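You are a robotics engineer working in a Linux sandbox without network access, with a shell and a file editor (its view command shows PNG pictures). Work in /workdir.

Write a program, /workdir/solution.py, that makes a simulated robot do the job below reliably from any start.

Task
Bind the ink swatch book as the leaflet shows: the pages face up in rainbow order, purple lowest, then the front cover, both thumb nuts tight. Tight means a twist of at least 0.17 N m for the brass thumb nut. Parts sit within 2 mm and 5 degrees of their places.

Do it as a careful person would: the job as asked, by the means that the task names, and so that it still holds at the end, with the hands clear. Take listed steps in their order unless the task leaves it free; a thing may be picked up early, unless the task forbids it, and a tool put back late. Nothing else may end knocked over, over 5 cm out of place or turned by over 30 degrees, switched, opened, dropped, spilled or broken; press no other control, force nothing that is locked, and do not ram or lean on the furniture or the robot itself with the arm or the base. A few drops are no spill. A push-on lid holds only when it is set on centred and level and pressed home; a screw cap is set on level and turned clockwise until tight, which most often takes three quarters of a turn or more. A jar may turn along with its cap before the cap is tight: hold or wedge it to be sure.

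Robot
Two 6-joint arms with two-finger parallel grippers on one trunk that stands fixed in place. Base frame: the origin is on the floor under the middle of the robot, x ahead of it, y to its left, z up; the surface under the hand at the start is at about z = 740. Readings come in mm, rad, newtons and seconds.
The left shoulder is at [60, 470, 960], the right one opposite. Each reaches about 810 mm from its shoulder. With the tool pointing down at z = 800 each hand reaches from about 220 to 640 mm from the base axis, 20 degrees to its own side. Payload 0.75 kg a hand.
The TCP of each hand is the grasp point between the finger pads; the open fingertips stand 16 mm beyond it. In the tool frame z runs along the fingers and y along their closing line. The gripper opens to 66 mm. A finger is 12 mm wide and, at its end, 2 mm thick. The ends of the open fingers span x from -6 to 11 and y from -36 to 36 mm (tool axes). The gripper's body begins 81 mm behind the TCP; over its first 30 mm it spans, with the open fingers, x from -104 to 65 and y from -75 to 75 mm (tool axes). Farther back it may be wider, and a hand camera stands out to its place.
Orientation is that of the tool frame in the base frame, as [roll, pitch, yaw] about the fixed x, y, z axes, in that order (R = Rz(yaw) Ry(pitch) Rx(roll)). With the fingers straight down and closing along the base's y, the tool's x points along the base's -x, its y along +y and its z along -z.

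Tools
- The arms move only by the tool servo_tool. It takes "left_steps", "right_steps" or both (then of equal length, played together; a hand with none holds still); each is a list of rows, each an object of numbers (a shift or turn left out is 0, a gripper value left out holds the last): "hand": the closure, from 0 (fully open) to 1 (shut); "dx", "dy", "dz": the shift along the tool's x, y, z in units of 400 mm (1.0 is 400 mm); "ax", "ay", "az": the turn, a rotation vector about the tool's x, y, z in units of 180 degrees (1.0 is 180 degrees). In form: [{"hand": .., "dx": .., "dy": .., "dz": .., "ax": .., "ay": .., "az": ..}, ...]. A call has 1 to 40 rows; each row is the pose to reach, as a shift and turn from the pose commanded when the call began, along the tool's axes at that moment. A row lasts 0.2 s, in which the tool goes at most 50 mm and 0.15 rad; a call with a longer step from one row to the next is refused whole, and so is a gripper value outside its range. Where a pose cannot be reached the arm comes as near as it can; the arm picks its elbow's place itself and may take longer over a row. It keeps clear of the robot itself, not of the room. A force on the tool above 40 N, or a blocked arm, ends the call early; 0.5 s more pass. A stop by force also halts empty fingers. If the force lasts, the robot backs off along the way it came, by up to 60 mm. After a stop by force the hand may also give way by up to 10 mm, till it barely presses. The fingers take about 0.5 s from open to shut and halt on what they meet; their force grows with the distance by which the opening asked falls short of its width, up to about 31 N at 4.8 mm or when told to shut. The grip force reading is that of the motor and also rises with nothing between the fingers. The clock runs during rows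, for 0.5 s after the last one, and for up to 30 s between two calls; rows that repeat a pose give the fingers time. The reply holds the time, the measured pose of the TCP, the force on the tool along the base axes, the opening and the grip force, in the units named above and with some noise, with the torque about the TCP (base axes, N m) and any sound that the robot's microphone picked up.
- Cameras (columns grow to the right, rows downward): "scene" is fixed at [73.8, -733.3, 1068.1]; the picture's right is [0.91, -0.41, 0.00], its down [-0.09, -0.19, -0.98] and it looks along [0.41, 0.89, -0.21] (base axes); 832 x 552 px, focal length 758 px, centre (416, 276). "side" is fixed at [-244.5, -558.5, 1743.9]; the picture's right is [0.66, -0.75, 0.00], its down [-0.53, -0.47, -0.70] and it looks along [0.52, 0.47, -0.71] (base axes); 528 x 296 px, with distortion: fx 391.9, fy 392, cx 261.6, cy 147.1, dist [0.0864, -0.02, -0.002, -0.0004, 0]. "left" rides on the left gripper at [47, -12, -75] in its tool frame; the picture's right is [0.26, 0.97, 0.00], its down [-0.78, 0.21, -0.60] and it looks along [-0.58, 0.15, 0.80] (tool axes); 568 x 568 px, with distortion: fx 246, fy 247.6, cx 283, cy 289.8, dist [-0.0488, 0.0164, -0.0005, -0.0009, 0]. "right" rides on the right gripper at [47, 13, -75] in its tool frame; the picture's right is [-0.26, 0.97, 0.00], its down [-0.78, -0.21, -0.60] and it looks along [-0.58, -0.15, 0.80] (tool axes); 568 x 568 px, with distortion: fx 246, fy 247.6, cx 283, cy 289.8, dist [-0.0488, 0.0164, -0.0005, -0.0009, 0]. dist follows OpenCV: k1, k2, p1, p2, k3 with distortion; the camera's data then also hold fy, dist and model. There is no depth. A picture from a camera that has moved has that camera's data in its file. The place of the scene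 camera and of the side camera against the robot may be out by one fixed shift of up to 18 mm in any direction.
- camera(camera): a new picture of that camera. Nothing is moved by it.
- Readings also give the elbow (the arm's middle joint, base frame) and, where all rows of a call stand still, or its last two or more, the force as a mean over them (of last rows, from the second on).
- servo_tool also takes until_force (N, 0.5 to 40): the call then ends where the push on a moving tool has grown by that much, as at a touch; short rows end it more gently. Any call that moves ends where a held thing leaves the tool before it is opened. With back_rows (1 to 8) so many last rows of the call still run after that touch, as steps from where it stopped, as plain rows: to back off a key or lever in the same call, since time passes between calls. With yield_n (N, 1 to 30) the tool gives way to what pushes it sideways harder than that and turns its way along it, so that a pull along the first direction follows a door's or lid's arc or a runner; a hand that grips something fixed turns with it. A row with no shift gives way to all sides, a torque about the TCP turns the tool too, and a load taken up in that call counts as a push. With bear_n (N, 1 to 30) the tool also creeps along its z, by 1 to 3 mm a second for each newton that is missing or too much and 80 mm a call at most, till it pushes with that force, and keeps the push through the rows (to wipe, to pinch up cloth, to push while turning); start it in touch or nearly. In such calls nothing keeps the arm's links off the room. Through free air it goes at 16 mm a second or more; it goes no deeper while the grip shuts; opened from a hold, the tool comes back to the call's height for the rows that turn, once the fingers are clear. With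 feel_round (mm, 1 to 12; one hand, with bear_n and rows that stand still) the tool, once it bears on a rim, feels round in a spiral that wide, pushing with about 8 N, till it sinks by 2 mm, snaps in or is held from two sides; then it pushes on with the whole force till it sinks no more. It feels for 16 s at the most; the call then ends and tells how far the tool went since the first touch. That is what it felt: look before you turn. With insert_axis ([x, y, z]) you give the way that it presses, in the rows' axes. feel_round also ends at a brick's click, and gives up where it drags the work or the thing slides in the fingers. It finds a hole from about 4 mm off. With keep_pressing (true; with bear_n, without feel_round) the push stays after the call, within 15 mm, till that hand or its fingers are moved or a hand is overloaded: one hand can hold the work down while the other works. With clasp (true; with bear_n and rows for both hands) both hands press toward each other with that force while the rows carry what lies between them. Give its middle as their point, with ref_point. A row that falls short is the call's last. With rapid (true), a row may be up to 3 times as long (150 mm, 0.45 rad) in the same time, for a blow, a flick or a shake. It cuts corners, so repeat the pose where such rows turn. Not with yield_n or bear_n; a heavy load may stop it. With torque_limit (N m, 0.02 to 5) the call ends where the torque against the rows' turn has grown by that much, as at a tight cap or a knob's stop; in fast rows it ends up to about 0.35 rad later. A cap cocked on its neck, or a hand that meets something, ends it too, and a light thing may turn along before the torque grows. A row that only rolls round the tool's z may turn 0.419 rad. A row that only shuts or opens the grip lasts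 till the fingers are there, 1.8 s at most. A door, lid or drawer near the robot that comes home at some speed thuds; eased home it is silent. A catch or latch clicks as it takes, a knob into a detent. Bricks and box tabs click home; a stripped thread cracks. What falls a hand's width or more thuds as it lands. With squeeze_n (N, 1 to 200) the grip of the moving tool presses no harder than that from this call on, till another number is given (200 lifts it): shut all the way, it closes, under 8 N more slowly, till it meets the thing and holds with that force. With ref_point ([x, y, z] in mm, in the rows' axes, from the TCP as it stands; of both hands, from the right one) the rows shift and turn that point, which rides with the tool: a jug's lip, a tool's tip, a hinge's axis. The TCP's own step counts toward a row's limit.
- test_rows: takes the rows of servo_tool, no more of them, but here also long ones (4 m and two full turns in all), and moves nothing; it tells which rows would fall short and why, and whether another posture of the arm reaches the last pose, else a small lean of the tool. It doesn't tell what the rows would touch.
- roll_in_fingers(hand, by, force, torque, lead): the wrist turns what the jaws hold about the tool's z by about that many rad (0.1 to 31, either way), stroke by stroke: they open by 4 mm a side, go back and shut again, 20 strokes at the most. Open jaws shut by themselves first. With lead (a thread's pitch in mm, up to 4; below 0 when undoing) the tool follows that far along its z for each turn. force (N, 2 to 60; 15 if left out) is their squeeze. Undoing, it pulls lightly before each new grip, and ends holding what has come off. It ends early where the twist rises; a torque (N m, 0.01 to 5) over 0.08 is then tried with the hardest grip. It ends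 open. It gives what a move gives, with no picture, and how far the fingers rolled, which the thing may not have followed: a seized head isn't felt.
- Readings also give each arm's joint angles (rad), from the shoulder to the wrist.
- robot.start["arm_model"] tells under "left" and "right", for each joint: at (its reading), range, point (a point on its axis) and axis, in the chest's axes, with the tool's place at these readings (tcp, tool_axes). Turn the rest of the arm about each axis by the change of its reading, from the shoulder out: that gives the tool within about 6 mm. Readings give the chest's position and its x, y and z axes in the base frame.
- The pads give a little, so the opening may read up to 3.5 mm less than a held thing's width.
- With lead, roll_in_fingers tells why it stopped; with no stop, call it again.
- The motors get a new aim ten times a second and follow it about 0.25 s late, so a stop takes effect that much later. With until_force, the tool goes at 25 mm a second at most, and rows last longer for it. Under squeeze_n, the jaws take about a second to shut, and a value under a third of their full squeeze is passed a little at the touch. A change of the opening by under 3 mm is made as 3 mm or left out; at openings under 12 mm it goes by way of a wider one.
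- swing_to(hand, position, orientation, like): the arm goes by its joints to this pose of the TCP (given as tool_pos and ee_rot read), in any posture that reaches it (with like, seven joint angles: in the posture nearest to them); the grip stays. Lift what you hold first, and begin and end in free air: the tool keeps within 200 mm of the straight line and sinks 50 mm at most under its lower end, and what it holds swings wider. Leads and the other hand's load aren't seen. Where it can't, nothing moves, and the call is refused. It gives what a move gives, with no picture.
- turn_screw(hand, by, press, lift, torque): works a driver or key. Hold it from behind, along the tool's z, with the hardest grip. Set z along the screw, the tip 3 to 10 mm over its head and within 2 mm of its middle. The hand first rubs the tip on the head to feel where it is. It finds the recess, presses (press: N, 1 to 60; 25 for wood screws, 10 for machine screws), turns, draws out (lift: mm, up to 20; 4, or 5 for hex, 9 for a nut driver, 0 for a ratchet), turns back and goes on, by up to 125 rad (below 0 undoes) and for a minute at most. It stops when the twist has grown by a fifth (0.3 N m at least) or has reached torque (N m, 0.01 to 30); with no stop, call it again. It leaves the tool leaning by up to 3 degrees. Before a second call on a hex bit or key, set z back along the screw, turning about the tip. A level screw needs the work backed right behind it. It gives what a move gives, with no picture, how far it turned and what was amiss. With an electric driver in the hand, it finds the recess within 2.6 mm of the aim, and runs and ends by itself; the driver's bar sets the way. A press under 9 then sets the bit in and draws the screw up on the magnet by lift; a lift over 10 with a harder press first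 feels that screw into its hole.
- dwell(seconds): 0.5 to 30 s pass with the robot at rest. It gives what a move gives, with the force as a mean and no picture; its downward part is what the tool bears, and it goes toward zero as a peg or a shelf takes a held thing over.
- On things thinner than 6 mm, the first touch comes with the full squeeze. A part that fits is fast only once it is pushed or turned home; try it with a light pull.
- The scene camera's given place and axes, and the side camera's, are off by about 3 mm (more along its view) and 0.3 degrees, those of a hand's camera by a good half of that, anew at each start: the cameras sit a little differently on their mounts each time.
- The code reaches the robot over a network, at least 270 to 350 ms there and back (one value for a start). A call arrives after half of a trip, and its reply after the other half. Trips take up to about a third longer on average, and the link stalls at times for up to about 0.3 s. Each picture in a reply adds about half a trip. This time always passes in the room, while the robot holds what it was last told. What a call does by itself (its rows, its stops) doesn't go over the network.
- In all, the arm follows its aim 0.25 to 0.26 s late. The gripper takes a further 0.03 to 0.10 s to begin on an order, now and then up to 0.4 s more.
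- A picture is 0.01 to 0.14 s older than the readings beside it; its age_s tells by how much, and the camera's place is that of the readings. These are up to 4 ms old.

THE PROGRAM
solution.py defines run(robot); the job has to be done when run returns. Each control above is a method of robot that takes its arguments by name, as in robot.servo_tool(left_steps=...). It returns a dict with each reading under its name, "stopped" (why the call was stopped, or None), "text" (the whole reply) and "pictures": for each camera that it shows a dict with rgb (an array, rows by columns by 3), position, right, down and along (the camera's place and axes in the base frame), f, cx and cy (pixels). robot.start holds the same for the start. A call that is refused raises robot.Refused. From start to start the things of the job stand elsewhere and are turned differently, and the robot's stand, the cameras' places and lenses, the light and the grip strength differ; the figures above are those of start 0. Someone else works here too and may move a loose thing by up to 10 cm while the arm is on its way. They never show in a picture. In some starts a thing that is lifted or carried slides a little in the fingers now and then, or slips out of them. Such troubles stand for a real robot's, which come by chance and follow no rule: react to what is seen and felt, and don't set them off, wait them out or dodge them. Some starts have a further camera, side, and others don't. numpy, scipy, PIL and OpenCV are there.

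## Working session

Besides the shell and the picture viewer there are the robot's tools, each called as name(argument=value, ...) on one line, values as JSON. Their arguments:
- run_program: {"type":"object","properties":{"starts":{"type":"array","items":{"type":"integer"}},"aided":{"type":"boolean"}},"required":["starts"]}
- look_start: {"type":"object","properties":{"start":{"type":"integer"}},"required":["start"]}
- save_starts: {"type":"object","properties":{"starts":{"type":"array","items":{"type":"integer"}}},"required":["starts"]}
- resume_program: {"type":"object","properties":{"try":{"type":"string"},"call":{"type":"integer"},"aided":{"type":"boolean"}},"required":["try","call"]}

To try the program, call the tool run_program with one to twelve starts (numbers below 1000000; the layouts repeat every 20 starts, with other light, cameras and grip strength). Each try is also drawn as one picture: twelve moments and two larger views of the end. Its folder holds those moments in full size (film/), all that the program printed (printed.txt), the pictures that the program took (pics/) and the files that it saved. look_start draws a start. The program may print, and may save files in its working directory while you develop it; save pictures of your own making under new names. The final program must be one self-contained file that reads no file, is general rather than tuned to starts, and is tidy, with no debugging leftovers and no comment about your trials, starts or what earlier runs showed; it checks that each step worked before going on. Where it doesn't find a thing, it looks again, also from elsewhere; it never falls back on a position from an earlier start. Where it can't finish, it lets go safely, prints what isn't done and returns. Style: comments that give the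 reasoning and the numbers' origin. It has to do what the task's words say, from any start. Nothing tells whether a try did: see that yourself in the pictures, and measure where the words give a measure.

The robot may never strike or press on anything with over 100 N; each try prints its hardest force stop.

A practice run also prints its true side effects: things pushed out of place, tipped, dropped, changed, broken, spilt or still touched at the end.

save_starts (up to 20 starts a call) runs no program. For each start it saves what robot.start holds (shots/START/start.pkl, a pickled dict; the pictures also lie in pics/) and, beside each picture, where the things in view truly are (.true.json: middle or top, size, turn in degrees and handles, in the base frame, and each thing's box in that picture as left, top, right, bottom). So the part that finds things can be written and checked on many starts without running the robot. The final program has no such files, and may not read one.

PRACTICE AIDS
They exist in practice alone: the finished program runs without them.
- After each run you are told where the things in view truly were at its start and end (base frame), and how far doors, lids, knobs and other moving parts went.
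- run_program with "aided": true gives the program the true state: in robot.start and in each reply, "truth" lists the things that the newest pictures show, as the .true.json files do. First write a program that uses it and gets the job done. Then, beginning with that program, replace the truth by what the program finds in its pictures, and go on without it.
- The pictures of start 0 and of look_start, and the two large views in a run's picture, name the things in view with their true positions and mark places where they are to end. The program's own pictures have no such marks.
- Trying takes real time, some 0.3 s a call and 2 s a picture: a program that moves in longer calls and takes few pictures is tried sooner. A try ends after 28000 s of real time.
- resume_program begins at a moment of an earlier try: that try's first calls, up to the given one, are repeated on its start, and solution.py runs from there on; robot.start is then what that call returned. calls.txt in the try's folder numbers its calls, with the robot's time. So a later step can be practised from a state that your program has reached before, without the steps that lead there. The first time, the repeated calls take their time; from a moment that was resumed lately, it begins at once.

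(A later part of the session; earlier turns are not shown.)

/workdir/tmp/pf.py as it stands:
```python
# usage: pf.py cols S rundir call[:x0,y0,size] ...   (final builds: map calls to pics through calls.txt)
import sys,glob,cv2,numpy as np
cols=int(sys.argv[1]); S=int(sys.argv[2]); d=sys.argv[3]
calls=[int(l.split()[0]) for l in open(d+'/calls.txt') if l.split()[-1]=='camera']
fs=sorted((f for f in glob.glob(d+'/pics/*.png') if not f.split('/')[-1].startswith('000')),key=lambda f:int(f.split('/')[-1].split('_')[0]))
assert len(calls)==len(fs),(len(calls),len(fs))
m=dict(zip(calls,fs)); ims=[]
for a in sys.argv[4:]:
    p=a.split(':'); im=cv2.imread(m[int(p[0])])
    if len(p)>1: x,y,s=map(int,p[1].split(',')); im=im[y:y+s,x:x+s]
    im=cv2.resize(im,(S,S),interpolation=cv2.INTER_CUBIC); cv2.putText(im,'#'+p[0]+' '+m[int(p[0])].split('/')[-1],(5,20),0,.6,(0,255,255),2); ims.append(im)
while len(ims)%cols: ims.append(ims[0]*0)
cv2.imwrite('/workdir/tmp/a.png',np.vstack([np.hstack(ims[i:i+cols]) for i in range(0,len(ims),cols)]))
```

View /workdir/runs/046_start517/film.png

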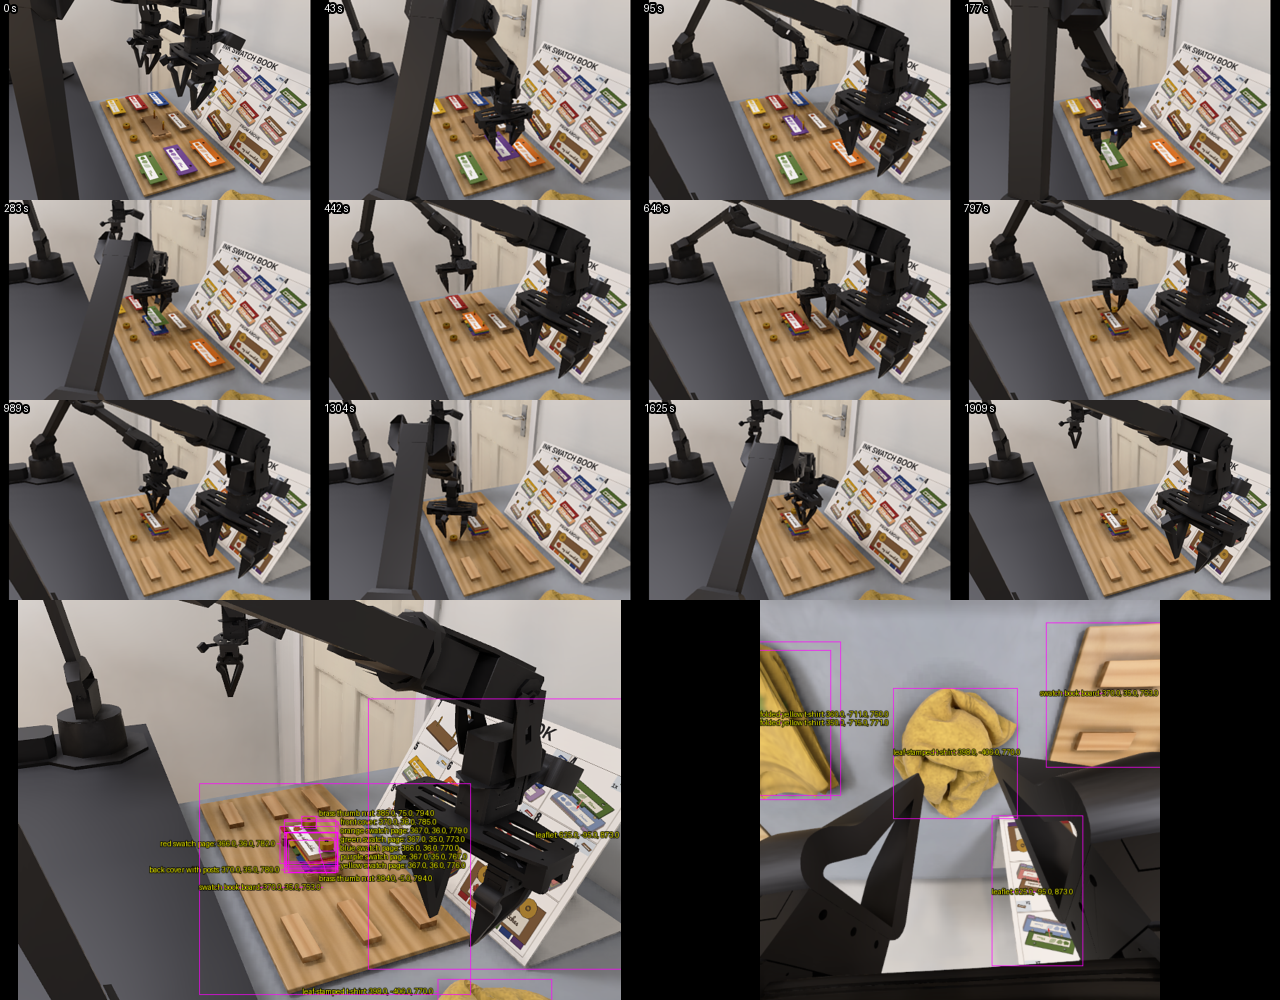

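```bash
cd /workdir; cp solution.py tmp/solution_046.py; head -50 runs/046_start507/calls.txt | tr '\n' ';' | cut -c1-1500; echo; grep -n -i "stop" runs/046_start517/calls.txt | head; ls runs/046_start517/film; python3 - <<'E'
import glob,cv2,numpy as np
ims=[]
for s in (517,509,506,500,519,507,518,511,504,501,516,502):
    fs=sorted(glob.glob(f'runs/046_start{s}/pics/*.png'),key=lambda f:int(f.split('/')[-1].split('_')[0]))
    im=cv2.resize(cv2.imread(fs[-1]),(390,390)); cv2.putText(im,str(s),(5,20),0,.7,(0,255,255),2); ims.append(im)
cv2.imwrite('tmp/b.png',np.vstack([np.hstack(ims[i:i+4]) for i in (0,4,8)]))
E
```

```text
1 3.0 s servo_tool;2 5.7 s servo_tool;3 7.1 s dwell;4 7.5 s camera;5 9.8 s servo_tool;6 11.2 s dwell;7 11.5 s camera;8 14.4 s servo_tool;9 15.7 s dwell;10 16.1 s camera;11 18.8 s servo_tool;12 22.5 s servo_tool;13 23.9 s dwell;14 24.3 s camera;15 27.8 s servo_tool;16 29.2 s dwell;17 29.6 s camera;18 32.8 s servo_tool;19 34.2 s dwell;20 34.6 s camera;21 38.9 s servo_tool;22 40.3 s dwell;23 40.7 s camera;24 44.0 s servo_tool;25 46.5 s servo_tool;26 47.9 s dwell;27 48.3 s camera;28 51.1 s servo_tool;29 52.6 s servo_tool;30 54.6 s servo_tool;31 55.9 s servo_tool;32 61.0 s servo_tool;33 62.4 s dwell;34 62.8 s camera;35 67.1 s servo_tool;36 69.6 s servo_tool;37 71.0 s dwell;38 71.4 s camera;39 74.2 s servo_tool;40 75.7 s servo_tool;41 78.2 s servo_tool;42 80.2 s servo_tool;43 81.6 s dwell;44 82.0 s camera;45 85.8 s servo_tool;46 88.3 s servo_tool;47 90.7 s servo_tool;48 92.2 s servo_tool;49 93.6 s servo_tool;50 95.7 s servo_tool;

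00_0s.png
01_43s.png
02_95s.png
03_177s.png
04_283s.png
05_442s.png
06_646s.png
07_797s.png
08_989s.png
09_1304s.png
10_1625s.png
11_1909s.png
```

View /workdir/tmp/b.png

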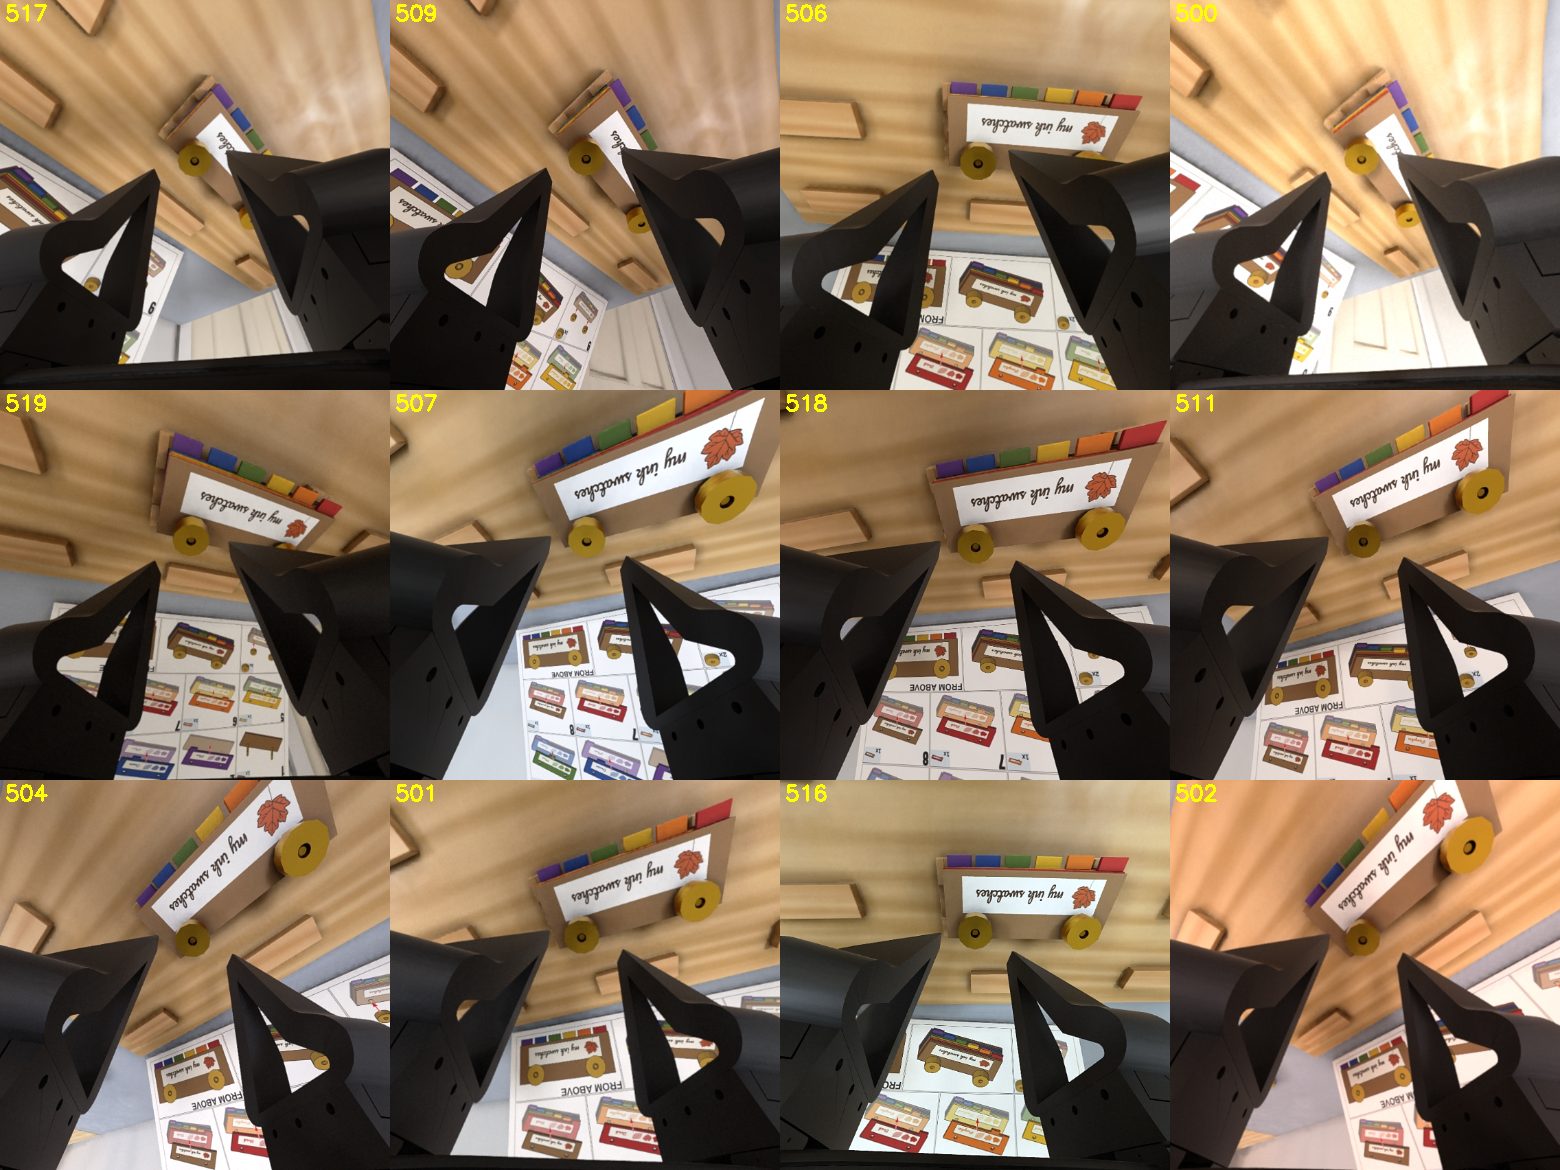

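```bash
cd /workdir && python3 tmp/pf.py 3 520 runs/046_start507 23 27 34 38 44 $(awk '$NF=="camera" && $1>44 {print $1; exit}' runs/046_start507/calls.txt) && cp tmp/a.png tmp/b.png; awk '$NF=="camera" && $2>440 && $2<680 {printf "%s:%s ", $1, $2}' runs/046_start517/calls.txt; awk '$NF=="camera" && $2>170 && $2<330 {printf "%s:%s ", $1, $2}' runs/046_start517/calls.txt
```

```text
227:446.3 234:459.8 240:473.0 243:481.8 247:499.5 256:522.9 260:534.9 266:546.3 274:561.3 277:566.6 280:571.4 283:577.0 287:583.9 293:593.8 297:601.9 306:627.2 311:633.7 314:637.4 318:643.7 325:657.2 329:665.9 334:676.7 91:177.0 97:189.1 101:197.3 110:218.1 118:233.8 121:239.6 124:244.2 127:249.8 131:256.9 137:266.9 141:275.2 147:289.7 152:297.0 156:306.4 159:311.2 162:316.7 166:323.9 
```

View /workdir/tmp/b.png

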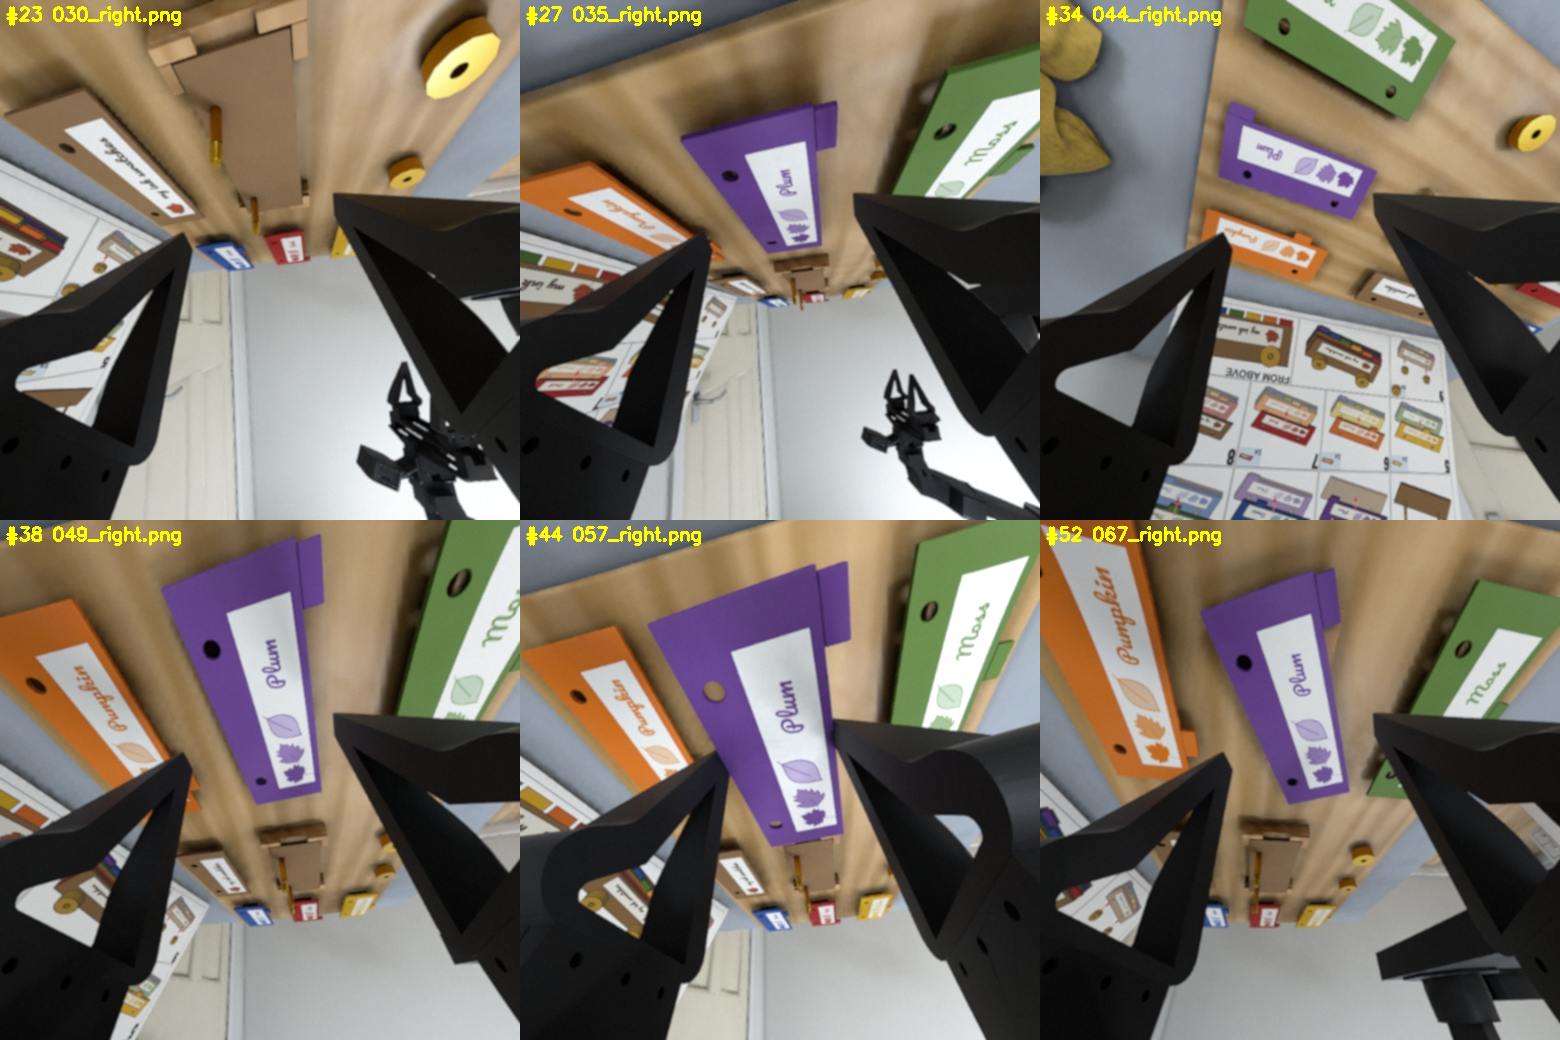

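```bash
cd /workdir && md5sum solution.py tmp/solution_046.py && wc -l solution.py && python3 -m py_compile solution.py && echo compiled && grep -nE "open\(|pickle|truth|imwrite|np\.load|np\.save|\.save\(" solution.py | head -20; grep -niE "start [0-9]+|trial|earlier run|batch|debug" solution.py | head -20; grep -nE "^(import|from) " solution.py
```

```text
fd4feb53ecb553d37f183457f85d97af  solution.py
fd4feb53ecb553d37f183457f85d97af  tmp/solution_046.py
1609 solution.py
compiled
810:    def open(self, opening=OPENING):
1257:        arm.open(opening)
1274:            arm.open()
1352:        arm.open()
1462:        arm.open(NUT_OPENING)
1541:        arm.open(NUT_OPENING)
1564:            arm.open(NUT_OPENING)
7:from itertools import product, takewhile
9:import cv2
10:import numpy as np
11:from scipy.spatial.transform import Rotation
```

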